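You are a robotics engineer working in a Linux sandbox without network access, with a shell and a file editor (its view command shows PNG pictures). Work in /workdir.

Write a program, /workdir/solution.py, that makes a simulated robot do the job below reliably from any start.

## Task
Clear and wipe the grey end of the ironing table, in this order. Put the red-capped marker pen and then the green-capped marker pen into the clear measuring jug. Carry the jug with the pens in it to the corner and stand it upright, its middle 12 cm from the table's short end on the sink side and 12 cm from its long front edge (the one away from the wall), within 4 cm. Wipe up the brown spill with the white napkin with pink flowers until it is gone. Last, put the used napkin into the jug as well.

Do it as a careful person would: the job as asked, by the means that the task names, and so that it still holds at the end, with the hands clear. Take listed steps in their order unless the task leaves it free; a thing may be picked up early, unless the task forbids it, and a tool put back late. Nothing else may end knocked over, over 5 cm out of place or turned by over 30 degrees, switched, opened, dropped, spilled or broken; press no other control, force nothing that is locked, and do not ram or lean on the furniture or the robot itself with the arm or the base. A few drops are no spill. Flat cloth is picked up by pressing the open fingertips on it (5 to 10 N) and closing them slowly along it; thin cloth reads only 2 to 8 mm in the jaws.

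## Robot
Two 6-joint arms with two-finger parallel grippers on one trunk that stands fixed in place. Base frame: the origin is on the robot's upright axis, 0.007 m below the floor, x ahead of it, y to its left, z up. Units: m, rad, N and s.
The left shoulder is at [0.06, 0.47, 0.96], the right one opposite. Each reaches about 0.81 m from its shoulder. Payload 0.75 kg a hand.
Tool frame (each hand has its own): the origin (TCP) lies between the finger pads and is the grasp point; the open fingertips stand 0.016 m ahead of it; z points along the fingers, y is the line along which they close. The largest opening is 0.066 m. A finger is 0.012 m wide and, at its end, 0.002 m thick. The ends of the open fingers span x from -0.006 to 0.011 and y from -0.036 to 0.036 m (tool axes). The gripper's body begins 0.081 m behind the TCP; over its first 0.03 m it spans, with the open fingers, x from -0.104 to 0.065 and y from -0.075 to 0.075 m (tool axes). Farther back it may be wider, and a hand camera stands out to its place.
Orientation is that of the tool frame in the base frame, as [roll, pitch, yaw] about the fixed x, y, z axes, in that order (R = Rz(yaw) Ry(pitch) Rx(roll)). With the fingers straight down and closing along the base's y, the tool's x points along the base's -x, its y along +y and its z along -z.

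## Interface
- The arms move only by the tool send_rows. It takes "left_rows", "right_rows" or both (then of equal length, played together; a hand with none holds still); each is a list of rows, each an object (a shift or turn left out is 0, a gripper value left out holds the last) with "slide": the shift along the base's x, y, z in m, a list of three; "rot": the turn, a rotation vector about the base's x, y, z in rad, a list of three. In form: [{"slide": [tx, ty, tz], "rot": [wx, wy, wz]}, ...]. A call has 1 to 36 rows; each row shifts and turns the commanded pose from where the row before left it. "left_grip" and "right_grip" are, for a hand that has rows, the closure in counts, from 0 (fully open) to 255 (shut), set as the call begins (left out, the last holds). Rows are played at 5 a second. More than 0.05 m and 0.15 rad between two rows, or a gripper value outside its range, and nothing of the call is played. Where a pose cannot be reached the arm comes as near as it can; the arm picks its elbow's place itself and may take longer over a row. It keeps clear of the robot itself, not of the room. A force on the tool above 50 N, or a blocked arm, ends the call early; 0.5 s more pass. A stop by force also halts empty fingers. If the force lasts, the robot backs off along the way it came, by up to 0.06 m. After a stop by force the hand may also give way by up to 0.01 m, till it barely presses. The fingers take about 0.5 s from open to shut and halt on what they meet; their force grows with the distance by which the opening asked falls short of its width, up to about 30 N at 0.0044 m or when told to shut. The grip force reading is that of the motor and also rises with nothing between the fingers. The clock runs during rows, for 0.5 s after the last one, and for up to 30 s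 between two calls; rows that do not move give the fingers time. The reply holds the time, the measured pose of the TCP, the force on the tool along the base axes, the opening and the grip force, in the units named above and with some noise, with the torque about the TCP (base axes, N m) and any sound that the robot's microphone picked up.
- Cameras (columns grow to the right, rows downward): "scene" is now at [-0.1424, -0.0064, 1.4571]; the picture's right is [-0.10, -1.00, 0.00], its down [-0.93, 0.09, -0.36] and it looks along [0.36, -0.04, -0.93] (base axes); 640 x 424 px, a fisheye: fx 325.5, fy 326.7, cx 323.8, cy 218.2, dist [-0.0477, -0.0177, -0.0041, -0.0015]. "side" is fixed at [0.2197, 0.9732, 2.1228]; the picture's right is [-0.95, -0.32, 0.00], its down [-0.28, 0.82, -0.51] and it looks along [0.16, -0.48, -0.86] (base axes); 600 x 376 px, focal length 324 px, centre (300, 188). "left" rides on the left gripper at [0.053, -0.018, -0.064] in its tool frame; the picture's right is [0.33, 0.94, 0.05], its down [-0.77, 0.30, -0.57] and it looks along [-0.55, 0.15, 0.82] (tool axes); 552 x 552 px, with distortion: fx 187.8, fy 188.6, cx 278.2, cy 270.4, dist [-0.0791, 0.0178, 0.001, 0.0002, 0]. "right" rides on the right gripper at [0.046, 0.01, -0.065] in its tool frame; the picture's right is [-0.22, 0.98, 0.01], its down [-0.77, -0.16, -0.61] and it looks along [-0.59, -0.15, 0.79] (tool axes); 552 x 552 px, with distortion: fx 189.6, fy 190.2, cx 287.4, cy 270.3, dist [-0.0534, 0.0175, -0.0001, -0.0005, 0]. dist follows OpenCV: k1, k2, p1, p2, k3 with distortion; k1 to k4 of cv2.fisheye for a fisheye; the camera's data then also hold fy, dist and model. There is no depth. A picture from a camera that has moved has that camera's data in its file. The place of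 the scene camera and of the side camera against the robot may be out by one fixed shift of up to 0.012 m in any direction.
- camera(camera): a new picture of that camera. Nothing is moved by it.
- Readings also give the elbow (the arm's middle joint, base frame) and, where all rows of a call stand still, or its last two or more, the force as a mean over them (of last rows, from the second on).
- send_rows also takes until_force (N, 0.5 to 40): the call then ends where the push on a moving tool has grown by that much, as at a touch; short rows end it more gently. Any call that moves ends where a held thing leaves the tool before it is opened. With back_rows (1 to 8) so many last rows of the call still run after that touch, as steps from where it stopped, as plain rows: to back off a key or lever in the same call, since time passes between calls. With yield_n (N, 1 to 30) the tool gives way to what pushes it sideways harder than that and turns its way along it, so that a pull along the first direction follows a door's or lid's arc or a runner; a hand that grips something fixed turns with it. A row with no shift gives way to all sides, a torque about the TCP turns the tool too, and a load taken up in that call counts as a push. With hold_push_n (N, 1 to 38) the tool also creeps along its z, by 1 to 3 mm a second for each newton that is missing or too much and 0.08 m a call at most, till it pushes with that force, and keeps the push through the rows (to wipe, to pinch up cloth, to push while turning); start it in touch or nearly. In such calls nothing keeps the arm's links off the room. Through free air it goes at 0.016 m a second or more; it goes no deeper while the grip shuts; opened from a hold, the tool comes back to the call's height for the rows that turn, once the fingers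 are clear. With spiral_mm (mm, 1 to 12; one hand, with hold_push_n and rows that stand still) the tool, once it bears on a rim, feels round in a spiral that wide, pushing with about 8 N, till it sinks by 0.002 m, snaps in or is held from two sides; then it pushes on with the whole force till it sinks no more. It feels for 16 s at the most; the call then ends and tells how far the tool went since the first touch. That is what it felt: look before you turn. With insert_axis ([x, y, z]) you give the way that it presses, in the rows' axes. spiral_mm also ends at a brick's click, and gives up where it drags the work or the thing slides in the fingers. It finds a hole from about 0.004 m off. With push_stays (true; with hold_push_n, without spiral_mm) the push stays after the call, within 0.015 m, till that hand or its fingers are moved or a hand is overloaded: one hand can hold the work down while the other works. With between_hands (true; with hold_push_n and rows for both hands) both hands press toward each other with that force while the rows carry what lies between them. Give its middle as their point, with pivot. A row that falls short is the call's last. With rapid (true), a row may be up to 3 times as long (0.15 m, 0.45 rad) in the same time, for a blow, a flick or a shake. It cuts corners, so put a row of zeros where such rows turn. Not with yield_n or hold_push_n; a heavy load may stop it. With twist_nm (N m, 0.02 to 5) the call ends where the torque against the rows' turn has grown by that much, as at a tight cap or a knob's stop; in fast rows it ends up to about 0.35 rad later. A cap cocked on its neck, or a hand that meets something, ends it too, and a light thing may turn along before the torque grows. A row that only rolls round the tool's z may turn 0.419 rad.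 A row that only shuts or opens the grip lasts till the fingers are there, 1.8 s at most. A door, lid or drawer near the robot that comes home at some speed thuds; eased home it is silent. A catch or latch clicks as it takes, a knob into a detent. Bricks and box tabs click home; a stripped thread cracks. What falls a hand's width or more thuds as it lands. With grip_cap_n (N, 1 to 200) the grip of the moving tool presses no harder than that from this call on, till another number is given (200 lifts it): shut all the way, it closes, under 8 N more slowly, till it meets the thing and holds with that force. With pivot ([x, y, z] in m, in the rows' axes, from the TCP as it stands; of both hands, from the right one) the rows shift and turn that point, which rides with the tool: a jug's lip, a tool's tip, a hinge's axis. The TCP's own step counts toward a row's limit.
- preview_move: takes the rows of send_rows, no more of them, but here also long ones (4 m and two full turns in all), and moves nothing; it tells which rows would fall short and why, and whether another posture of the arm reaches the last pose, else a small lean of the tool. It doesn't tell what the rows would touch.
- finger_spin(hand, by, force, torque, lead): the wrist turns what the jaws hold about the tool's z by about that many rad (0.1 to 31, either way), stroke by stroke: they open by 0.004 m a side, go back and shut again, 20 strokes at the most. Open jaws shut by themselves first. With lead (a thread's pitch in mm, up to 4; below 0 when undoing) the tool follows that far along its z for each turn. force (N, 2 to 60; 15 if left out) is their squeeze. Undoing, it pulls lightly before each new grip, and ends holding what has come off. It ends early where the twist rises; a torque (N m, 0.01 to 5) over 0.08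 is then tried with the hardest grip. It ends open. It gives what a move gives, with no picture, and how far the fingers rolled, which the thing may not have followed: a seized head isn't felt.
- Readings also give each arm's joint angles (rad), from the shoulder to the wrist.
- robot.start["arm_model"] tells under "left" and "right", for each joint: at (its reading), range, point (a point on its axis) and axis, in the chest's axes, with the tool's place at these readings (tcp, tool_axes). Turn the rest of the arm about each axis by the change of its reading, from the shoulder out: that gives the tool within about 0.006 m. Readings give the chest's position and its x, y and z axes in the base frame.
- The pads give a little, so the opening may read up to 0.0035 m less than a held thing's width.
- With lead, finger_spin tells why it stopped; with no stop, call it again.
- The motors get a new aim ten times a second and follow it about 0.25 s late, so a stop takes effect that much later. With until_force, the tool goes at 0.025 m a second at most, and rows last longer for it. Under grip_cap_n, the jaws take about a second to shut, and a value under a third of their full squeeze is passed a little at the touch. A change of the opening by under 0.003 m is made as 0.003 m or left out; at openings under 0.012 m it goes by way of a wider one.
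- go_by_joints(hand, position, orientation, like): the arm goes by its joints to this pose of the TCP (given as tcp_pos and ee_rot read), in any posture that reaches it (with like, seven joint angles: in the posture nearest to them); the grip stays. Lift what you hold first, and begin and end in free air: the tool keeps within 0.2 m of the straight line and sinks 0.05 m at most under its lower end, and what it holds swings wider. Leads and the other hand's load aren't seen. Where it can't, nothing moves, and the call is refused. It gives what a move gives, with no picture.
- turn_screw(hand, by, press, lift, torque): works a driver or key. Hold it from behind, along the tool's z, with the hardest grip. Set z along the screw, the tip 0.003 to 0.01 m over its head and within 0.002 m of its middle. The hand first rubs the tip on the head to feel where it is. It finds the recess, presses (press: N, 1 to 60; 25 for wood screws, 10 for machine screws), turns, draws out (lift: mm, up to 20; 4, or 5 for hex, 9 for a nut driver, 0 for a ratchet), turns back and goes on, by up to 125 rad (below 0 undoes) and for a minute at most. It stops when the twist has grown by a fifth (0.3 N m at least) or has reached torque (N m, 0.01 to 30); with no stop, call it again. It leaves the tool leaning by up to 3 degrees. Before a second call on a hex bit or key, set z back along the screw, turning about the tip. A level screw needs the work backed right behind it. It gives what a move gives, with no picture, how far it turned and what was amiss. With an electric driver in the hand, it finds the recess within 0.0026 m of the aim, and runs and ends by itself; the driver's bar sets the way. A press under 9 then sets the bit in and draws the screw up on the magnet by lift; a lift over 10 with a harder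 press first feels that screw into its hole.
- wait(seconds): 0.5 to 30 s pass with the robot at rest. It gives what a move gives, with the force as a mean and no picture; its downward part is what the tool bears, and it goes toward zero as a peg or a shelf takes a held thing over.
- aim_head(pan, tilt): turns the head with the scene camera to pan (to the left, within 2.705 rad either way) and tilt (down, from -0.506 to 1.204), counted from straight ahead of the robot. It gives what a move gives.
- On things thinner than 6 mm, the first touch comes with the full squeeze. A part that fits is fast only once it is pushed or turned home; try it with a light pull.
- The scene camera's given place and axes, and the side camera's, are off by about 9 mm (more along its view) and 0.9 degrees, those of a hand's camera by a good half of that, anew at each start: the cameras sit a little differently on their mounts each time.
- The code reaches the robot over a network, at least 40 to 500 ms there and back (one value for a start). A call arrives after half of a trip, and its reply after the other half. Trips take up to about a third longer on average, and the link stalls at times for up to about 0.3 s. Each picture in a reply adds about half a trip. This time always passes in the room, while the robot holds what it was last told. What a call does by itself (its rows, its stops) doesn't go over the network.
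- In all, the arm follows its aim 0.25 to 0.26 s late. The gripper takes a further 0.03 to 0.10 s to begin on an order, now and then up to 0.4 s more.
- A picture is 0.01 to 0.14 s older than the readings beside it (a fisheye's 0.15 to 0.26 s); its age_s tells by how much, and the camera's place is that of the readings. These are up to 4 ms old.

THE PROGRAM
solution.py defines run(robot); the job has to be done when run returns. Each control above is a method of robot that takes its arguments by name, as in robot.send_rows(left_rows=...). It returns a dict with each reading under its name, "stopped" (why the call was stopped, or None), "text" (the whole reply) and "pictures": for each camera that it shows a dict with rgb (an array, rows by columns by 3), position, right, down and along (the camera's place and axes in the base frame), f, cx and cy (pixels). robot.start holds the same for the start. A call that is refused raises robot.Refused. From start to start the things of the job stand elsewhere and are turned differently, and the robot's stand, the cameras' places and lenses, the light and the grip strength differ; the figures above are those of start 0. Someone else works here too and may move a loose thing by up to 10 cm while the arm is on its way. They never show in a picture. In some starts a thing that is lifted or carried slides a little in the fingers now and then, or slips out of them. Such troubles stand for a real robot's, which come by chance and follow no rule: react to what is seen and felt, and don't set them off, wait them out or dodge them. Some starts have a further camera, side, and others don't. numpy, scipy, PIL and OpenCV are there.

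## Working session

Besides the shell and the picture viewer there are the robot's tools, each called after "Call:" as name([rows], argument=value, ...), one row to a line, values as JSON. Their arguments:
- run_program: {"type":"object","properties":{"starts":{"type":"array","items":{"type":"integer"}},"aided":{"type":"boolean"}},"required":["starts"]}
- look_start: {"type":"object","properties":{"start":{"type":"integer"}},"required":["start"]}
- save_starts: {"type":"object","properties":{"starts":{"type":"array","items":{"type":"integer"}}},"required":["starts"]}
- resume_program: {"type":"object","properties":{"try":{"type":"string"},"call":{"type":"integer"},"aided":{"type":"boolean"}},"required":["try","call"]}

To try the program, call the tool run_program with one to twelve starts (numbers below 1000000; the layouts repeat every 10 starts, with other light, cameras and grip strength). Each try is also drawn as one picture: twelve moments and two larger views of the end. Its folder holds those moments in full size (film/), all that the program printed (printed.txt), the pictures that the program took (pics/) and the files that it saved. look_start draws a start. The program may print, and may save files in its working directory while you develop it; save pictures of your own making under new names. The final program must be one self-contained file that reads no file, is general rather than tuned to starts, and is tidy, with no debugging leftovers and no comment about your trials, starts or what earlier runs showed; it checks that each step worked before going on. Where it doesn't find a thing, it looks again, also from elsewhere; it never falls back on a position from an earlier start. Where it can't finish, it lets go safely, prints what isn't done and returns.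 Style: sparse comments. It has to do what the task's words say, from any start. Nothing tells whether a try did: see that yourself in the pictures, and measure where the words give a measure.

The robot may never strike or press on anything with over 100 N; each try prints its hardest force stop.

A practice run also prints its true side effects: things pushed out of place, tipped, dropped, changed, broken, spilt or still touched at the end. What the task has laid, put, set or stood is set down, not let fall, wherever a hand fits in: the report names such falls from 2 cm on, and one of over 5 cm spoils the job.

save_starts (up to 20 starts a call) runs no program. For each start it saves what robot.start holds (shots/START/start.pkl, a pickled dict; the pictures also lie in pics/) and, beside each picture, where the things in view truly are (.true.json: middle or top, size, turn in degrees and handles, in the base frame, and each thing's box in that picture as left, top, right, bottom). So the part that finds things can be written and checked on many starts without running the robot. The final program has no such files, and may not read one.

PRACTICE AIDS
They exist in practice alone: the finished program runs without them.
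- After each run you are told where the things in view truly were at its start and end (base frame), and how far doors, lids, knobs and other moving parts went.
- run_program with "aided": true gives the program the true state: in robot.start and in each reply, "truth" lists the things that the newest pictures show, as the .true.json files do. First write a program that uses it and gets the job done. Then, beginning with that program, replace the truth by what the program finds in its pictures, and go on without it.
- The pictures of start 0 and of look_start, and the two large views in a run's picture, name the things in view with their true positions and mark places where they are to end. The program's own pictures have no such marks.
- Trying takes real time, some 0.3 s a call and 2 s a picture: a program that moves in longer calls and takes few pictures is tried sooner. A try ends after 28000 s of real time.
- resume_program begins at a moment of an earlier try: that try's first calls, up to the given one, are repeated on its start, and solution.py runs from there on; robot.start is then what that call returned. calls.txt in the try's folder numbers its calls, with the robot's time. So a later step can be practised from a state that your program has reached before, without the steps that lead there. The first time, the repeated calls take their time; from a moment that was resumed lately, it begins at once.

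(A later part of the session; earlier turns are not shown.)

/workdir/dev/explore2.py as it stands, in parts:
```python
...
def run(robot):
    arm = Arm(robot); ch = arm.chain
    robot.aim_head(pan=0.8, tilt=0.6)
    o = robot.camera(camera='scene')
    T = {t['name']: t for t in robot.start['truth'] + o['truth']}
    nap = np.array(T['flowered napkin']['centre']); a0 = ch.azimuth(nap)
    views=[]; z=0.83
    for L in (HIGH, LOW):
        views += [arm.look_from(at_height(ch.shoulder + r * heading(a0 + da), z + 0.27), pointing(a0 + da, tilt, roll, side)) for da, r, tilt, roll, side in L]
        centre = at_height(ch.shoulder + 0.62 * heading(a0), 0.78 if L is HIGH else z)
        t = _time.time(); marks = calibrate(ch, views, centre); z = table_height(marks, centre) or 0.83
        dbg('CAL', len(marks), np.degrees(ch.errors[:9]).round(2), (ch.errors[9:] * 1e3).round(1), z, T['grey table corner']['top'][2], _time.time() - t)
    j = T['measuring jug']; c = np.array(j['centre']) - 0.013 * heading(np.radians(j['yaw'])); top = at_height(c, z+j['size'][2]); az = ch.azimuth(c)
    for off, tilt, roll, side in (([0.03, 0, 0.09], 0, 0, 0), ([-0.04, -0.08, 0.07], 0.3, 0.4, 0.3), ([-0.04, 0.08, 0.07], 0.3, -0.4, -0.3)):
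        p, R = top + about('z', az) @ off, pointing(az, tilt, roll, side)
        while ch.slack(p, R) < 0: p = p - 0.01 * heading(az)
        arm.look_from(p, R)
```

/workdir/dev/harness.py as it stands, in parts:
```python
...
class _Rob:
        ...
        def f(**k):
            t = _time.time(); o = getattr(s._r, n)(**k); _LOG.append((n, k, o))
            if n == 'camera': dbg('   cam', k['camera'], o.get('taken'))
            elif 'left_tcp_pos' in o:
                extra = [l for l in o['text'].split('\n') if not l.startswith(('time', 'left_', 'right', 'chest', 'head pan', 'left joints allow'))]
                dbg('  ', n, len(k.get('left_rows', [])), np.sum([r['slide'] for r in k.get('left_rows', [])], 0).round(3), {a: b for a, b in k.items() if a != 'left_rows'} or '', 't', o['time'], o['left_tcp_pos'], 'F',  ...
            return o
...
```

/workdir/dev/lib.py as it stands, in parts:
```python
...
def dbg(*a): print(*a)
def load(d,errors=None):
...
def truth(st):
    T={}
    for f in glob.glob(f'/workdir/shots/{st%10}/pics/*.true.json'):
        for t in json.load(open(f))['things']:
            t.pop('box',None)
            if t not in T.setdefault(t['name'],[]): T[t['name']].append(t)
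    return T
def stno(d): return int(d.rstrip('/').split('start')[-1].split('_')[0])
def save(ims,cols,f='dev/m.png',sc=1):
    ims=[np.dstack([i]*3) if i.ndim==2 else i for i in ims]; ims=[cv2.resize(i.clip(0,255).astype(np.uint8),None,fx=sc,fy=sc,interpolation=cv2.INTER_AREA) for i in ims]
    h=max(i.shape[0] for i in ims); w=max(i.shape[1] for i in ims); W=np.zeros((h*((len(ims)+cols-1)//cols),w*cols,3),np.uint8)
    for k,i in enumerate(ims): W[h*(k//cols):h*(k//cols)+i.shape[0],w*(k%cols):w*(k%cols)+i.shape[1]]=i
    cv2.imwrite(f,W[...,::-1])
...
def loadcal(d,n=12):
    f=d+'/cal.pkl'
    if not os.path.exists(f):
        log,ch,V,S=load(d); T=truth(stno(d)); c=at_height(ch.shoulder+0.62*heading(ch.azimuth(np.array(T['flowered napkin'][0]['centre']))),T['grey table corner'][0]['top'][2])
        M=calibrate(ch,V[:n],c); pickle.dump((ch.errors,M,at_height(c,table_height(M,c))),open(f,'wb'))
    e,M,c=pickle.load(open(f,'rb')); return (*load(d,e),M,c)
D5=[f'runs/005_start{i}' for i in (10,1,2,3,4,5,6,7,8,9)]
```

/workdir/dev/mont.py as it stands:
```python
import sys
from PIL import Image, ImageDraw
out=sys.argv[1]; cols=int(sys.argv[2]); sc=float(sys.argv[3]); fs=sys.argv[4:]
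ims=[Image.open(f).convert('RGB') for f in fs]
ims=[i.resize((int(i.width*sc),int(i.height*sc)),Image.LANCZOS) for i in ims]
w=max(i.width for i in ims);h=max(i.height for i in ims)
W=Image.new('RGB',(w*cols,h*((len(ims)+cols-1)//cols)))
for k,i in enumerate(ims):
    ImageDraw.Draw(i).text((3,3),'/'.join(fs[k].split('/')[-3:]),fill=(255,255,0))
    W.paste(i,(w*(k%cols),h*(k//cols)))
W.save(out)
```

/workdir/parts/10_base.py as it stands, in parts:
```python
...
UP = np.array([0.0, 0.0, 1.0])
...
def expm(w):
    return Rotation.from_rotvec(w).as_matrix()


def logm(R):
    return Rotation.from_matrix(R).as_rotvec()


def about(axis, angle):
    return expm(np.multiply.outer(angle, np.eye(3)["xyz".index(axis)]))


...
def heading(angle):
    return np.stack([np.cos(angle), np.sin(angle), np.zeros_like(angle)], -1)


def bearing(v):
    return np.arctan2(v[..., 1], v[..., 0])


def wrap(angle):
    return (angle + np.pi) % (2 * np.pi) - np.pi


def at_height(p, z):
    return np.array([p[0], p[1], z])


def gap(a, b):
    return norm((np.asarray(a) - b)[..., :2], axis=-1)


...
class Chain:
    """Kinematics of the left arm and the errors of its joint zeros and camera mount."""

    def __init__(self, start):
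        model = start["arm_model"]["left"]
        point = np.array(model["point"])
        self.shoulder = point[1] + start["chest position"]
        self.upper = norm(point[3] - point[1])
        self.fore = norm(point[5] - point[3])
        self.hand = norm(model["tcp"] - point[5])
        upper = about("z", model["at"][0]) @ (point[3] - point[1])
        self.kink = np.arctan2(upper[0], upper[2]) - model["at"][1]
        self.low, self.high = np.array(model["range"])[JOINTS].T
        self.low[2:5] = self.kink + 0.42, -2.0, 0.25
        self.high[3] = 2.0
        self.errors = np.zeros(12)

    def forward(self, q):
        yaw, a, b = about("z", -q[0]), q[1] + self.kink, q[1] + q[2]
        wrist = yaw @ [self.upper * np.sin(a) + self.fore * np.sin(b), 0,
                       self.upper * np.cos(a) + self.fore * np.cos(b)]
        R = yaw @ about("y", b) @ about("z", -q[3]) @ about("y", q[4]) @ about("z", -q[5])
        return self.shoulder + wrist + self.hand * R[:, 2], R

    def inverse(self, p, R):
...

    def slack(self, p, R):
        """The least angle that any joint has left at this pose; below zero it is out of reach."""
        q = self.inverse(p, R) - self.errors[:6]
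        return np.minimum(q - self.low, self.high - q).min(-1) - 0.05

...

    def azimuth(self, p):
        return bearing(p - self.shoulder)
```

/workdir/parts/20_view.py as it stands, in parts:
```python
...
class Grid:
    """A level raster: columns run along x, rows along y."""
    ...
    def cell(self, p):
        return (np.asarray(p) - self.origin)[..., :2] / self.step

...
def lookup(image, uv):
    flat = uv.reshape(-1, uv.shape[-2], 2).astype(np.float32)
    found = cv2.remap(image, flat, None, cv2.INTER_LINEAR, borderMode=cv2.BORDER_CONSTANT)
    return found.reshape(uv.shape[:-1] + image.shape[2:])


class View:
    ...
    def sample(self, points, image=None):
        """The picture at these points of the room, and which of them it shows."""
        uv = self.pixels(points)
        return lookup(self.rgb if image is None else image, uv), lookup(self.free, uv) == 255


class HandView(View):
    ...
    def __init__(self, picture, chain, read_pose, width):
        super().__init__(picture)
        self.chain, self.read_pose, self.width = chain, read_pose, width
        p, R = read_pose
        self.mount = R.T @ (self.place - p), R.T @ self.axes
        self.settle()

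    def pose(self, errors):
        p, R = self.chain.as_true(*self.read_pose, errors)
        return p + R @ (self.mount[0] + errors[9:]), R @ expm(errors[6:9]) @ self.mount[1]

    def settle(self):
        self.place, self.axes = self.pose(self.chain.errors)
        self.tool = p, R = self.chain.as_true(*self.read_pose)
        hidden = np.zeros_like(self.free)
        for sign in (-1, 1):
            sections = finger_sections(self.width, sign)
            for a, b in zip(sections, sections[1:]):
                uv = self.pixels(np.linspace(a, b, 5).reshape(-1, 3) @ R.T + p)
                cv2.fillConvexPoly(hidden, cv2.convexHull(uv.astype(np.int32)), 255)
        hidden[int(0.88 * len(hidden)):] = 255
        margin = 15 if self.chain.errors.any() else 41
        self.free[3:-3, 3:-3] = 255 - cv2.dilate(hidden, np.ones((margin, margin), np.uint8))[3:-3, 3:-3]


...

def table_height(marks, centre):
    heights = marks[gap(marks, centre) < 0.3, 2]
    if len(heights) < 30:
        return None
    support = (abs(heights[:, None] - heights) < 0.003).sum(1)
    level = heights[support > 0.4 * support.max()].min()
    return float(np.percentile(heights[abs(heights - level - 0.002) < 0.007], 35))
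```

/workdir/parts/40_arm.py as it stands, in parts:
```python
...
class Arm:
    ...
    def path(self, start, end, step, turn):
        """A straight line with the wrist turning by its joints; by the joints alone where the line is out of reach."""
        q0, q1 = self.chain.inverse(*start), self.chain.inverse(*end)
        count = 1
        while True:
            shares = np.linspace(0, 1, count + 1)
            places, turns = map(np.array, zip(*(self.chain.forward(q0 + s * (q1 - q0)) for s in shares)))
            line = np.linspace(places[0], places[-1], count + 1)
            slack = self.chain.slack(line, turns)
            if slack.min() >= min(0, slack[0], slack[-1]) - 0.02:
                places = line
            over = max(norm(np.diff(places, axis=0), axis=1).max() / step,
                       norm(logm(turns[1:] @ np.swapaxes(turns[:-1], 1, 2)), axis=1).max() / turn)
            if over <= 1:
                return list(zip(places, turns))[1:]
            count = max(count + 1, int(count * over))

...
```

View /workdir/dev/m.png

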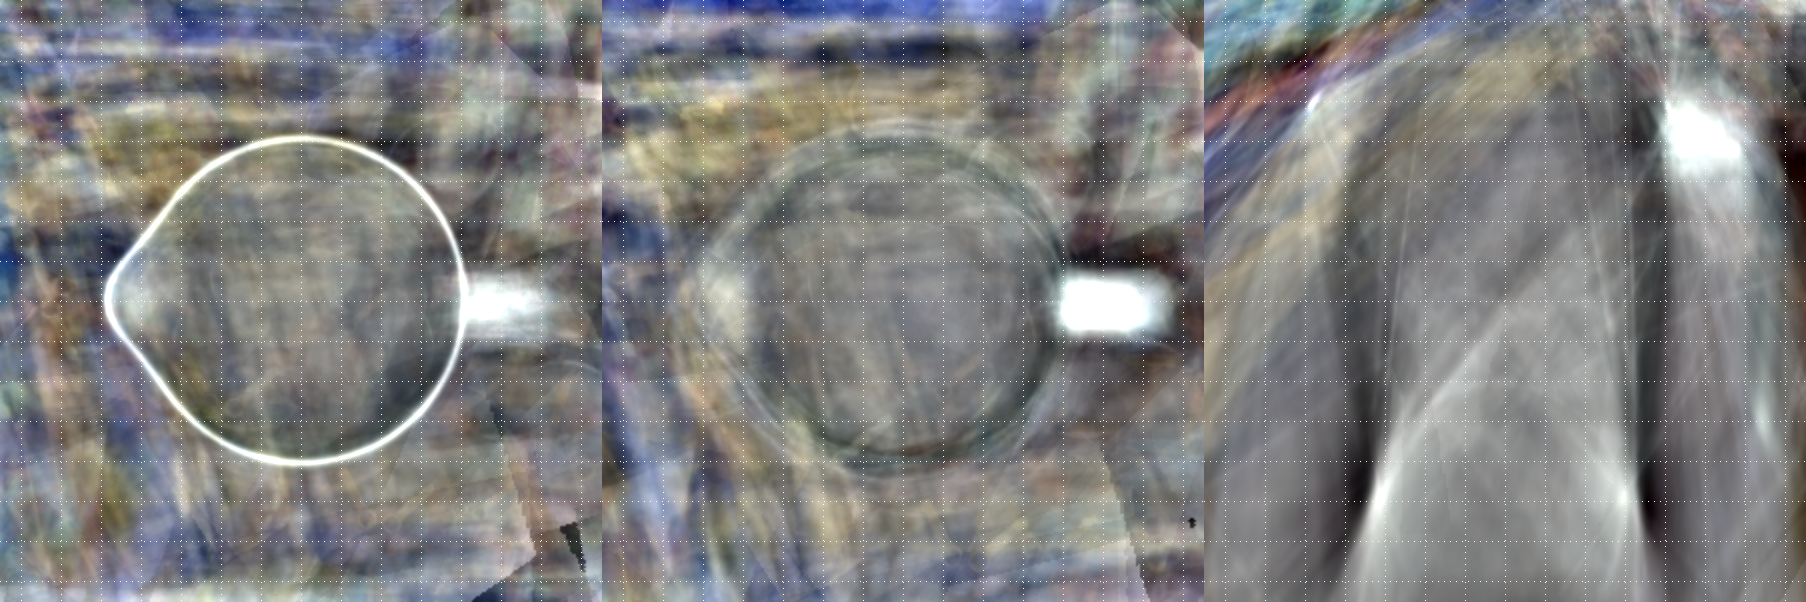

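```bash
cd /workdir; python3 - <<'E'
s=open('parts/10_base.py').read()
a=s.index('    def slack(self'); b=s.index('    def azimuth')
s=s[:a]+'''    def joints(self, p, R):
        """The joint readings at a true pose."""
        return self.inverse(self.shoulder + (p - self.shoulder) @ self.lean, self.lean.T @ R) - self.errors[:6]

    def pose(self, q, errors=None):
        """The true pose at these joint readings."""
        p, R = self.forward(q + (self.errors if errors is None else errors)[:6])
        return self.shoulder + self.lean @ (p - self.shoulder), self.lean @ R

    def as_read(self, p, R):
        return self.forward(self.joints(p, R))

    def as_true(self, p, R):
        return self.pose(self.inverse(p, R))

    def slack(self, p, R):
        """The least angle that any joint has left at this pose; below zero it is out of reach."""
        q = self.joints(p, R)
        return np.minimum(q - self.low, self.high - q).min(-1) - 0.05

'''+s[b:]
s=s.replace("        self.errors = np.zeros(12)\n","        self.errors = np.zeros(12)\n        self.lean = np.eye(3)\n")
s=s.replace("the errors of its joint zeros and camera mount.","the errors of its joint zeros, camera mount and footing.")
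open('parts/10_base.py','w').write(s)
s=open('parts/20_view.py').read()
s=s.replace("self.chain, self.read_pose, self.width = chain, read_pose, width","self.chain, self.joints, self.width = chain, chain.inverse(*read_pose), width")
s=s.replace("self.chain.as_true(*self.read_pose, errors)","self.chain.pose(self.joints, errors)").replace("self.chain.as_true(*self.read_pose)","self.chain.pose(self.joints)")
s=s[:s.index('def table_height')]+'''def level(chain, views, marks, centre):
    """Leans the chain so that the table is level. Returns the table's height and the levelled marks."""
    near = marks[(gap(marks, centre) < 0.45) & (abs(marks[:, 2] - centre[2]) < 0.2)] - centre
    if len(near) < 30:
        return None, marks
    terms = np.c_[near[:, :2], np.ones(len(near))]
    weight = 1 / np.sqrt((cdist(near, near) < 0.05).sum(1))
    bins = np.arange(-0.22, 0.22, 0.001)
    slopes = np.array(list(product(np.linspace(-0.045, 0.045, 13), repeat=2)))
    votes = ndimage.gaussian_filter1d(
        [np.histogram(near[:, 2] - near[:, :2] @ s, bins, weights=weight)[0] for s in slopes], 3)
    lowest = np.argmax(votes.max(0) > 0.5 * votes.max())
    i, k = np.unravel_index((votes * (np.arange(votes.shape[1]) < lowest + 25)).argmax(), votes.shape)
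    plane = np.r_[slopes[i], bins[k]]
    for _ in range(20):
        weighted = terms.T * weight * np.exp(-((terms @ plane - near[:, 2]) / 0.005)**2)
        plane = np.linalg.solve(weighted @ terms + np.diag([0.01, 0.01, 0]), weighted @ near[:, 2])
    turn = expm([-plane[1], plane[0], 0])
    chain.lean = turn @ chain.lean
    for view in views:
        view.settle()
    levelled = chain.shoulder + (np.vstack([centre + plane[2] * UP, marks]) - chain.shoulder) @ turn.T
    return levelled[0, 2], levelled[1:]

'''
open('parts/20_view.py','w').write(s)
s=open('parts/40_arm.py').read()
s=s.replace("self.chain.inverse(*start), self.chain.inverse(*end)","self.chain.joints(*start), self.chain.joints(*end)").replace("self.chain.forward(q0","self.chain.pose(q0")
open('parts/40_arm.py','w').write(s)
s=open('dev/lib.py').read()
s=s.replace("at_height(c,table_height(M,c))","c").replace("return (*load(d,e),M,c)","log,ch,V,S=load(d,e); z,M=level(ch,V,M,c); return log,ch,V,S,M,at_height(c,z)")
open('dev/lib.py','w').write(s)
E
cat > dev/t1.py <<'E'
from lib import *
ims=[]
for d in D5:
    log,ch,V,S,M,c=loadcal(d); T=truth(stno(d)); print(stno(d),np.degrees(logm(ch.lean)),round((c[2]-T['grey table corner'][0]['top'][2])*1e3,1))
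    g=Grid(c,.45,.003); im=np.full(g.points.shape,60,np.uint8)
    for m in M:
        e=(m[2]-c[2])/.005
        if abs(e)<3: cv2.circle(im,g.cell(m).astype(int),2,(255*min(1,1+e),255*(1-abs(e)),255*min(1,1-e)),-1)
    ims.append(im[::-1])
save(ims,5)
E
python3 dev/t1.py
```

```text
10 [0.012 1.5   0.   ] -2.9
1 [-0.097  0.56   0.   ] 2.1
2 [-0.319  0.668  0.   ] -3.4
3 [0.084 0.147 0.   ] 1.2
4 [-0.161 -0.175  0.   ] 2.8
5 [-0.253  0.025  0.   ] 0.2
6 [-0.378 -0.027  0.   ] -2.6
7 [-0.19   0.014  0.   ] 2.1
8 [ 0.118 -0.111  0.   ] 1.5
9 [-0.015 -0.16   0.   ] 4.5
```

View /workdir/dev/m.png

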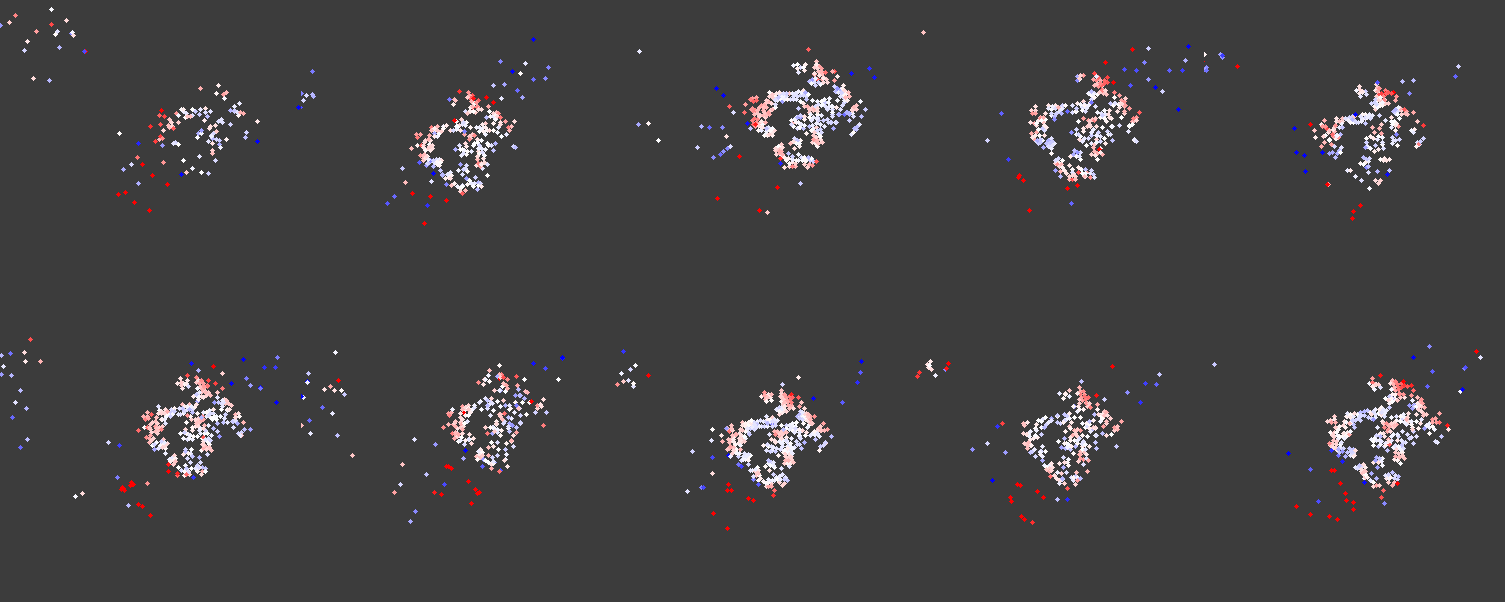

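```bash
cd /workdir; cat > parts/30_find.py <<'E'

# ---------------------------------------------------------------- colours and maps

def ramp(x, low, high):
    return np.clip((x - low) / (high - low), 0, 1).astype(np.float32)


def blur(image, sigma):
    return cv2.GaussianBlur(image.astype(np.float32), (0, 0), sigma)


def log_colour(view):
    return np.log(blur(view.rgb, 0.7) + 10)


def stack(views, images, points):
    values, seen = zip(*(v.sample(points, image) for v, image in zip(views, images)))
    return np.array(values), np.array(seen)


def consensus(values, seen, share=0.5):
    """For each cell, this quantile of the views that show it; 0 where none does."""
    seen = seen.reshape(seen.shape + (1,) * (values.ndim - seen.ndim))
    rank = (share * np.maximum(seen.sum(0) - 1, 0)).astype(int)
    chosen = np.take_along_axis(np.sort(np.where(seen, values, np.inf), 0), rank[None], 0)[0]
    return np.where(seen.any(0), chosen, 0).astype(np.float32)


def blobs(mask):
    """The connected parts of a mask, largest first."""
    count, labels, stats, _ = cv2.connectedComponentsWithStats(mask.astype(np.uint8))
    return [labels == k for k in sorted(range(1, count), key=lambda k: -stats[k, cv2.CC_STAT_AREA])[:40]]


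def climb(score, start, steps):
    start = np.array(start, float)
    best = minimize(lambda x: -score(x), start, method="Nelder-Mead", options={
        "initial_simplex": np.vstack([start, start + np.diag(steps)]), "xatol": 5e-4, "fatol": 1e-3, "maxfev": 160})
    return -best.fun, best.x


class Palette:
    """How much each pixel looks like a thing's colour, judged against the table's grey."""

    def __init__(self, grey):
        self.grey = grey

    def tones(self, view):
        return np.moveaxis(log_colour(view) - self.grey, -1, 0)

    def red(self, view):
        r, g, b = self.tones(view)
        return ramp(r - np.maximum(g, b), 0.25, 0.55) * ramp(r, -0.1, 0.25)

    def green(self, view):
        r, g, b = self.tones(view)
        return ramp(g - r, 0.22, 0.45) * ramp(g - b, 0.15, 0.3)

    def white(self, view):
        tones = self.tones(view)
        return ramp(tones.min(0), 0.25, 0.55) * ramp(np.ptp(tones, axis=0), 0.45, 0.3)

    def pink(self, view):
        r, g, b = self.tones(view)
        return ramp(r - g, 0.15, 0.35) * ramp(b - g, -0.15, -0.03)

    def brown(self, view):
        r, g, b = self.tones(view)
        return ramp(r - b, 0.08, 0.4) * ramp(g - b, 0.0, 0.12) * ramp(r, 0.35, 0.2)


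# ---------------------------------------------------------------- the table

@dataclass
class Table:
    corner: np.ndarray
    to_sink: np.ndarray
    to_wall: np.ndarray

    def point(self, from_end, from_front):
        return self.corner - from_end * self.to_sink + from_front * self.to_wall

    def inset(self, p):
        return np.minimum((self.corner - p) @ self.to_sink, (p - self.corner) @ self.to_wall)


def find_table(views, centre, shoulder):
    """The table's front corner on the sink side, and the colour of its grey cover."""
    grid = Grid(centre, 0.69, 0.003)
    colours, seen = stack(views, [log_colour(v) for v in views], grid.points)
    middle = consensus(colours, seen)
    scatter = consensus(norm(colours - middle, axis=-1), seen, 0.7)
    near = (seen.sum(0) >= 5) & (gap(grid.points, shoulder) < gap(centre, shoulder))
    grey = np.median(middle[near & (scatter <= np.median(scatter[near]))], 0)
    edges, plain = 0, []
    for colour, shown in zip(colours, seen):
        tone = blur(colour - grey, 1)
        slope = (np.gradient(tone, axis=1) + 1j * np.gradient(tone, axis=0)).mean(-1)
        edges += ndimage.binary_erosion(shown, iterations=5) * slope**2 / (abs(slope)**2 + 0.025**2)
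        plain.append(ramp(abs(tone.mean(-1)), 0.5, 0.3) * ramp(np.ptp(tone, axis=-1), 0.13, 0.06))
    edges /= seen.sum(0) + 1
    cover = consensus(np.array(plain), seen, 0.35)
    best, span = (0.15, None), np.arange(-230, 231) * grid.step
    for angle in bearing(centre - shoulder) + np.radians(np.arange(-50, 50, 0.5)):
        wall, sink = heading(angle), heading(angle - np.pi / 2)
        points = centre - span[:, None] * sink + span[:, None, None] * wall
        cells = grid.cell(points)
        line, top = lookup((edges * np.exp(-2j * angle)).real.astype(np.float32), cells), lookup(cover, cells)
        score = 1
        for across, sign, length in ((0, 1, 161), (1, -1, 81)):
            drop = np.roll(top, -5, across) * (1 - 0.7 * np.roll(top, 5, across))
            score = score * ndimage.uniform_filter1d(sign * line * drop, length, 1 - across, mode="constant",
                                                     origin=-(length // 2)).clip(0)**0.5
        peak = np.unravel_index(score.argmax(), score.shape)
        if score[peak] > best[0]:
            best = score[peak], Table(points[peak], sink, wall)
    dbg("table score", best[0])
    return best[1], grey


def cover_marks(views, table):
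    """Points of the grey cover, at the heights where the views agree on its mottling."""
    grid = Grid(table.point(0.28, 0.16), 0.33, 0.003)
    images = [log_colour(v).mean(-1) for v in views]
    lifts, agreement = np.arange(-0.02, 0.0201, 0.002), []
    for lift in lifts:
        total = squares = 0
        for value, seen in zip(*stack(views, images, grid.points + lift * UP)):
            detail = blur(value, 1) - blur(value, 4)
            calm = ndimage.binary_erosion(seen & (abs(detail) < 0.07), iterations=4)
            total, squares = total + detail * calm, squares + detail**2 * calm
        agreement.append(blur(total**2 - squares, 8) / (blur(squares, 8) + 1e-4))
    agreement, points = np.array(agreement)[:, ::8, ::8], grid.points[::8, ::8]
    weight = (agreement - 0.9 * agreement.max(0)).clip(1e-9)
    points = points + (np.tensordot(lifts, weight, 1) / weight.sum(0))[..., None] * UP
    clear = agreement.max(0) - np.maximum(agreement[0], agreement[-1]) > 0.5
    return points[clear & (table.inset(points) > 0.03)]


# ---------------------------------------------------------------- pens

@dataclass
class Pen:
    middle: np.ndarray
    axis: np.ndarray
    length: float

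    @property
    def radius(self):
        return 0.066 * self.length

    def points(self):
        return self.middle + np.linspace(-0.5, 0.5, 15)[:, None] * self.length * self.axis


def find_pen(views, palette, colour, around, reach):
    """A lying pen with this cap; its axis points to the cap."""
    grid = Grid(around + 0.01 * UP, reach, 0.002)
    cap, seen = stack(views, [getattr(palette, colour)(v) for v in views], grid.points)
    white, _ = stack(views, [palette.white(v) for v in views], grid.points)
    maps = np.dstack([consensus(cap, seen), consensus(white, seen)])
    along, across = np.arange(-0.59, 0.6, 0.02), np.array([-0.1, -0.04, 0, 0.04, 0.1])
    on_cap, on_barrel = (along > 0.13) & (along < 0.5), (along > -0.42) & (along < 0.1)

    def score(x):
        spots = x[3] * (along[:, None] * heading(x[2]) + across[:, None, None] * heading(x[2] + np.pi / 2))
        values = lookup(maps, grid.cell(at_height(x, 0) + spots))
        c, w = (values[1:4].mean(0) - 0.6 * values[[0, 4]].mean(0)).T
        body = (c - w.clip(0))[on_cap].mean(), (w - c.clip(0))[on_barrel].mean()
        return (0.5 * min(body) + 0.25 * sum(body) + 0.1 * c[abs(along + 0.46) < 0.04].mean()
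                - 0.25 * (c + w)[abs(along) > 0.5].mean())

    guesses = []
    for blob in blobs(cv2.erode(maps[..., 0], grid.disc(0.003)) > 0.4):
        spot = grid.points[blob].mean(0)
        guesses.append(max(([*(spot - 0.043 * heading(a))[:2], a, 0.138] for a in np.arange(0, 6.28, 0.1)), key=score))
    fits = [climb(score, x, [0.004, 0.004, 0.06, 0.01]) for x in sorted(guesses, key=score)[-3:]]
    quality, x = max(fits, key=lambda fit: fit[0], default=(0, None))
    dbg("pen", colour, quality, x)
    if quality < 0.4 or not 0.1 < x[3] < 0.18:
        return None
    return Pen(at_height(x, around[2] + 0.066 * x[3]), heading(x[2]), x[3])


# ---------------------------------------------------------------- the jug

@dataclass
class Jug:
    """Its measures are shares of its height; yaw points to the handle."""
    foot: np.ndarray
    height: float
    yaw: float
    BASE, RIM = 0.331, 0.407

    @property
    def top(self):
        return self.foot + self.height * UP

    def radius(self, share=1.0):
        return self.height * (self.BASE + share * (self.RIM - self.BASE))

    def ring(self, angles, share=1.0):
        spout = 0.08 * self.height * np.exp(-(wrap(angles - self.yaw - np.pi) / 0.33)**2) * share**6
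        return self.foot + share * self.height * UP + (self.radius(share) + spout)[..., None] * heading(angles)

    def local(self, points):
        return self.foot + self.height * np.asarray(points) @ about("z", self.yaw).T

    def points(self):
        wall = [self.ring(np.linspace(0, 2 * np.pi, 60), share) for share in np.linspace(0, 1, 15)]
        bends = [(0.42, 0.92), (0.62, 0.9), (0.7, 0.72), (0.68, 0.18)]
        handle = [np.linspace((x0, y, z0), (x1, y, z1), 8)
                  for (x0, z0), (x1, z1) in zip(bends, bends[1:]) for y in (-0.08, 0.08)]
        return np.vstack(wall + [self.local(np.vstack(handle))])


class JugFinder:
    """The clear jug shows as a pale disc on the table, a bright line of a rim and a pale handle."""
    ANGLES = np.linspace(0, 2 * np.pi, 72, endpoint=False)

    def __init__(self, views):
        self.views, self.images = views, [log_colour(v).mean(-1) for v in views]

    def evidence(self, points, measure):
        values, seen = stack(self.views, self.images, points)
        seen = seen.all(1)
        return (measure(*np.swapaxes(values, 0, 1)) * seen).sum((0, -1)) / (seen.sum((0, -1)) + 0.2 * seen.shape[-1])

    def base(self, jug):
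        rings = jug.ring(self.ANGLES, 0.02) + np.array([-0.003, 0.003])[:, None, None] * heading(self.ANGLES)
        return self.evidence(rings, lambda inner, outer: ((inner - outer) / 0.12).clip(-1, 1))

    def rim(self, jug, width=0.004):
        rings = jug.ring(self.ANGLES) + np.array([-width, 0, width])[:, None, None] * heading(self.ANGLES)
        return self.evidence(rings, lambda inner, on, outer: ((2 * on - inner - outer) / 0.24).clip(-1, 1))

    def handle(self, jug):
        lines = [[(x, y, 0.89) for x in np.linspace(0.46, 0.62, 8)] for y in (-0.12, -0.04, 0.04, 0.12)]
        return self.evidence(jug.local(lines), lambda a, b, c, d: (np.minimum(b - a, c - d) / 0.1).clip(-0.5, 1))

    def discs(self, grid, heights):
        """The likeliest places of the base."""
        values, seen = stack(self.views, self.images, grid.points)
        seen = ndimage.binary_erosion(seen, np.ones((1, 9, 9)))
        dy, dx = np.gradient(np.array([blur(v, 1) for v in values]), axis=(1, 2))
        slopes = (np.array([dx, dy]) * seen / (np.hypot(dx, dy) + 0.02)).sum(1) / (seen.sum(0) + 0.5)
        offsets = np.mgrid[-35:36, -35:36][::-1]
        distance, scores = norm(offsets, axis=0), []
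        for height in heights:
            ring = np.exp(-(distance - Jug.BASE * height / grid.step)**2)
            kernels = -offsets * ring / np.maximum(distance, 1) / ring.sum()
            scores.append(sum(cv2.filter2D(s, -1, k, borderType=cv2.BORDER_CONSTANT) for s, k in zip(slopes, kernels)))
        score, which = np.max(scores, 0), np.argmax(scores, 0)
        peaks = np.argwhere(score == ndimage.maximum_filter(score, 15))
        return [Jug(grid.points[i, k], heights[which[i, k]], 0.0)
                for i, k in sorted(peaks, key=lambda cell: -score[tuple(cell)])[:3]]

    def fit(self, jug, sized):
        def shaped(x):
            return Jug(at_height(x, jug.foot[2]), jug.height if sized else x[3], x[2])

        def turned():
            return max((replace(jug, yaw=a) for a in self.ANGLES), key=lambda j: self.handle(j) + 4 * self.rim(j))

        def score(x):
            return 0.6 * self.rim(shaped(x), width) + 0.35 * self.base(shaped(x)) + 0.05 * self.handle(shaped(x))

        for width in (0.008, 0.004):
            jug, count = turned(), 3 if sized else 4
            quality, x = climb(score, [*jug.foot[:2], jug.yaw, jug.height][:count], [0.002, 0.002, 0.05, 0.003][:count])
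            jug = shaped(x)
        return quality, jug

    def find(self, around, reach, height=None):
        heights = [height] if height else np.arange(0.115, 0.185, 0.004)
        fits = [self.fit(jug, bool(height)) for jug in self.discs(Grid(around, reach, 0.002), heights)]
        quality, jug = max(fits, key=lambda fit: fit[0])
        dbg("jug", np.array([f[0] for f in fits]), jug, self.rim(jug), self.base(jug), self.handle(jug))
        return jug if quality > 0.35 and self.rim(jug) > 0.25 else None


# ---------------------------------------------------------------- napkin and spill

def napkin_mask(white, pink, size):
    """The largest patch in which white and pink are mixed; size is a flower's in cells."""
    disc = cv2.getStructuringElement(cv2.MORPH_ELLIPSE, (2 * size + 1,) * 2)
    cloth = cv2.morphologyEx((blur(white + pink, size / 6) > 0.45).astype(np.uint8), cv2.MORPH_OPEN, disc)
    flowery = (blur(pink, 2 * size) > 0.03) & (blur(white, 2 * size) > 0.1)
    patches = [b for b in blobs(cloth & flowery) if pink[b].mean() > 0.06 and white[b].mean() > 0.25]
    return ndimage.binary_fill_holes(patches[0]) if patches else None


def find_napkin(views, palette, around, reach):
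    """The points of the table that the napkin covers."""
    grid = Grid(around + 0.003 * UP, reach, 0.003)
    white, seen = stack(views, [palette.white(v) for v in views], grid.points)
    pink, _ = stack(views, [palette.pink(v) for v in views], grid.points)
    cloth = consensus(white + pink, seen).clip(0, 1)
    pink = np.minimum(cloth, (pink * seen).sum(0) / np.maximum(seen.sum(0), 1))
    mask = napkin_mask(cloth - pink, pink, 5)
    if mask is None or mask.sum() * grid.step**2 < 0.004:
        return None
    return grid.points[mask]


def find_stain(views, palette, table, around, reach, least=0.5):
    """The patches of the table that look brown, largest first."""
    grid = Grid(around, reach, 0.002)
    brown = consensus(*stack(views, [palette.brown(v) for v in views], grid.points))
    return [grid.points[b] for b in blobs((blur(brown, 1) > least) & (table.inset(grid.points) > 0.01))]

E
cat > dev/t2.py <<'E'
from lib import *
ims=[]
for d in [D5[int(a)] for a in sys.argv[2:]]:
    log,ch,V,S,M,c=loadcal(d); T=truth(stno(d)); print('==',d); t0=time.time(); A=V; V=V[:12]
    tb,grey=find_table(V,c,ch.shoulder); pal=Palette(grey)
    cm=cover_marks(V,tb); z,cm=level(ch,A,cm,tb.point(.28,.16)); c[2]=z
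    print(len(cm),np.percentile(cm[:,2]-z,[10,50,90])*1e3,np.degrees(logm(ch.lean)),round((z-T['grey table corner'][0]['top'][2])*1e3,1),time.time()-t0)
    tb,grey=find_table(V,c,ch.shoulder); w=tb.point(.28,.25)
    pens=[find_pen(V,pal,k,w,.42) for k in('red','green')]; jug=JugFinder(V).find(w,.4); nap=find_napkin(V,pal,w,.55); sp=find_stain(V,pal,tb,w,.35)
    j=T['measuring jug'][0]; print('true',j['size'][2],np.radians(j['yaw'])%6.283,T['marker pen'][0]['size'][0],[len(s) for s in sp[:3]],time.time()-t0)
    tp=sorted([q['centre'] for q in T['marker pen']],key=lambda p:p[1])+[j['centre']-.1*j['size'][2]*heading(np.radians(j['yaw']))]; mp=[p.middle for p in pens]+[jug.foot]
    Af=cv2.estimateAffinePartial2D(np.array(mp)[:,:2].copy(),np.array(tp)[:,:2].copy())[0]; f=lambda p:np.r_[Af@[p[0],p[1],1],0]
    t=T['grey table corner'][0]; s=t['size'][0]/.4; print('scale',norm(Af[0,:2]),'corner uv/s',(about('z',-np.radians(t['yaw']))@(f(tb.corner)-t['top']))[:2]/s,'goal',f(tb.point(.12,.12)))
    pickle.dump((ch.errors,ch.lean,tb,grey,pens,jug,nap,sp),open(d+'/found.pkl','wb'))
    g=Grid(w,.4,.0025); im=consensus(*stack(V,[v.rgb for v in V],g.points)).astype(np.uint8)
    cv2.polylines(im,[g.cell([tb.point(.6,0),tb.corner,tb.point(0,.6)]).astype(int)],False,(255,255,0))
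    for P,col in((jug.points()[-108:],(0,255,255)),(pens[0].points(),(0,0,0)),(pens[1].points(),(0,0,0)),(nap[::7],(0,0,255)),(sp[0][::5],(255,255,0))):
        u=g.cell(P).round().astype(int).clip(0,len(im)-1); im[u[:,1],u[:,0]]=col
    ims.append(im[::-1])
save(ims,5,sys.argv[1])
E
export OMP_NUM_THREADS=1; (python3 dev/t2.py dev/b.png 5 6 7 8 9 > dev/a.txt 2>&1 & python3 dev/t2.py dev/a.png 0 1 2 3 4; wait; cat dev/a.txt) | sed -E 's/([0-9]\.[0-9]{3})[0-9]+/\1/g; s/np.float64//g'; python3 dev/mont.py dev/m.png 1 1.1 dev/a.png dev/b.png
```

```text
== runs/005_start10
table score 0.511
360 [-1.111 -0.044  1.396] [-0.208  1.604 -0.003] -5.5 3.504
table score 0.520
pen red 1.009 [0.567 0.597 2.656 0.131]
pen green 0.968 [0.621 0.678 2.616 0.13 ]
jug [0.817 0.232 0.213] Jug(foot=array([0.429, 0.867, 0.749]), height=(0.133), yaw=(5.386)) 0.815 0.806 0.908
true 0.133 5.392 0.124 [1655, 64] 10.109
scale 0.998 corner uv/s [ 0.237 -0.138] goal [0.515 0.615 0.   ]
== runs/005_start1
table score 0.386
208 [-1.956 -0.112  3.513] [-0.266  0.871 -0.001] -2.3 3.518
table score 0.398
pen red 0.903 [0.445 0.662 2.462 0.139]
pen green 0.889 [0.454 0.748 6.087 0.14 ]
jug [0.85  0.224 0.225] Jug(foot=array([0.232, 0.888, 0.744]), height=(0.144), yaw=(5.369)) 0.831 0.872 0.909
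true 0.144 5.375 0.134 [1453, 70] 9.997
scale 0.994 corner uv/s [ 0.234 -0.136] goal [0.364 0.66  0.   ]
== runs/005_start2
table score 0.551
360 [-1.686 -0.128  1.961] [-0.447  0.759 -0.   ] -6.3 3.351
table score 0.556
pen red 1.018 [0.508 0.698 2.847 0.16 ]
pen green 1.020 [0.56  0.791 2.52  0.159]
jug [0.739 0.247 0.233] Jug(foot=array([0.305, 1.015, 0.809]), height=(0.162), yaw=(3.618)) 0.768 0.706 0.599
true 0.163 3.630 0.152 [1451, 34, 16] 10.001
scale 0.991 corner uv/s [ 0.237 -0.136] goal [0.441 0.721 0.   ]
== runs/005_start3
table score 0.390
330 [-1.66   0.082  1.97 ] [-0.222  0.604 -0.001] -5.7 3.314
table score 0.407
pen red 0.964 [0.503 0.594 1.726 0.156]
pen green 0.869 [0.537 0.67  5.408 0.14 ]
jug [0.794 0.206 0.204] Jug(foot=array([0.289, 0.894, 0.821]), height=(0.162), yaw=(3.304)) 0.759 0.893 0.498
true 0.162 3.298 0.151 [1168, 11, 1] 10.026
scale 0.982 corner uv/s [ 0.234 -0.134] goal [0.411 0.604 0.   ]
== runs/005_start4
table score 0.449
377 [-1.73  -0.042  1.708] [-0.328  0.387  0.001] -5.0 3.368
table score 0.469
pen red 0.873 [0.443 0.636 5.61  0.139]
pen green 0.943 [0.501 0.708 2.205 0.134]
jug [0.861 0.226 0.223] Jug(foot=array([0.236, 0.908, 0.759]), height=(0.140), yaw=(5.516)) 0.846 0.880 0.908
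true 0.14 5.515 0.131 [1505, 82, 3] 10.228
scale 0.996 corner uv/s [ 0.235 -0.139] goal [0.39  0.656 0.   ]
== runs/005_start5
table score 0.527
372 [-1.687  0.048  1.698] [-0.505  0.303  0.001] -4.6 3.619
table score 0.539
pen red 0.947 [0.495 0.717 5.528 0.14 ]
pen green 0.936 [0.54  0.791 3.498 0.137]
jug [0.791 0.231 0.211] Jug(foot=array([0.311, 0.943, 0.748]), height=(0.142), yaw=(5.548)) 0.802 0.781 0.714
true 0.143 5.549 0.134 [1560, 119, 48] 10.198
scale 0.995 corner uv/s [ 0.238 -0.133] goal [0.445 0.712 0.   ]
== runs/005_start6
table score 0.577
370 [-1.53   0.063  1.462] [-0.497  0.085  0.   ] -5.4 3.450
table score 0.593
pen red 0.944 [0.56  0.716 6.007 0.134]
pen green 0.922 [0.581 0.777 5.589 0.135]
jug [0.783 0.195 0.221] Jug(foot=array([0.331, 0.933, 0.733]), height=(0.131), yaw=(3.785)) 0.756 0.811 0.913
true 0.132 3.804 0.123 [1787, 51, 12] 9.925
scale 0.992 corner uv/s [ 0.235 -0.138] goal [0.49  0.712 0.   ]
== runs/005_start7
table score 0.401
343 [-1.432 -0.048  1.603] [-0.152  0.14   0.   ] -0.7 3.367
table score 0.412
pen red 0.915 [0.478 0.618 5.488 0.147]
pen green 1.003 [0.5   0.724 2.724 0.143]
jug [0.86  0.229 0.234] Jug(foot=array([0.27 , 0.883, 0.729]), height=(0.146), yaw=(2.306)) 0.847 0.877 0.893
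true 0.147 2.321 0.137 [1887, 42, 26] 9.944
scale 0.994 corner uv/s [ 0.233 -0.138] goal [0.42  0.655 0.   ]
== runs/005_start8
table score 0.460
323 [-1.541 -0.098  2.59 ] [ 0.053  0.174 -0.   ] -2.3 3.281
table score 0.465
pen red 0.884 [0.487 0.609 5.279 0.138]
pen green 0.903 [0.534 0.682 5.921 0.138]
jug [0.849 0.23  0.253] Jug(foot=array([0.281, 0.882, 0.732]), height=(0.137), yaw=(4.885)) 0.807 0.909 0.923
true 0.138 4.869 0.129 [1751, 38, 5] 9.763
scale 0.990 corner uv/s [ 0.233 -0.132] goal [0.414 0.618 0.   ]
== runs/005_start9
table score 0.429
344 [-1.336 -0.116  1.844] [-0.35   0.387  0.001] -3.9 3.325
table score 0.442
pen red 0.923 [0.404 0.713 2.814 0.158]
pen green 0.858 [0.481 0.774 5.243 0.142]
jug [0.879 0.224 0.213] Jug(foot=array([0.208, 0.962, 0.824]), height=(0.158), yaw=(5.492)) 0.858 0.916 0.858
true 0.158 5.515 0.147 [1229, 16, 14] 10.096
scale 0.989 corner uv/s [ 0.235 -0.131] goal [0.352 0.678 0.   ]
```

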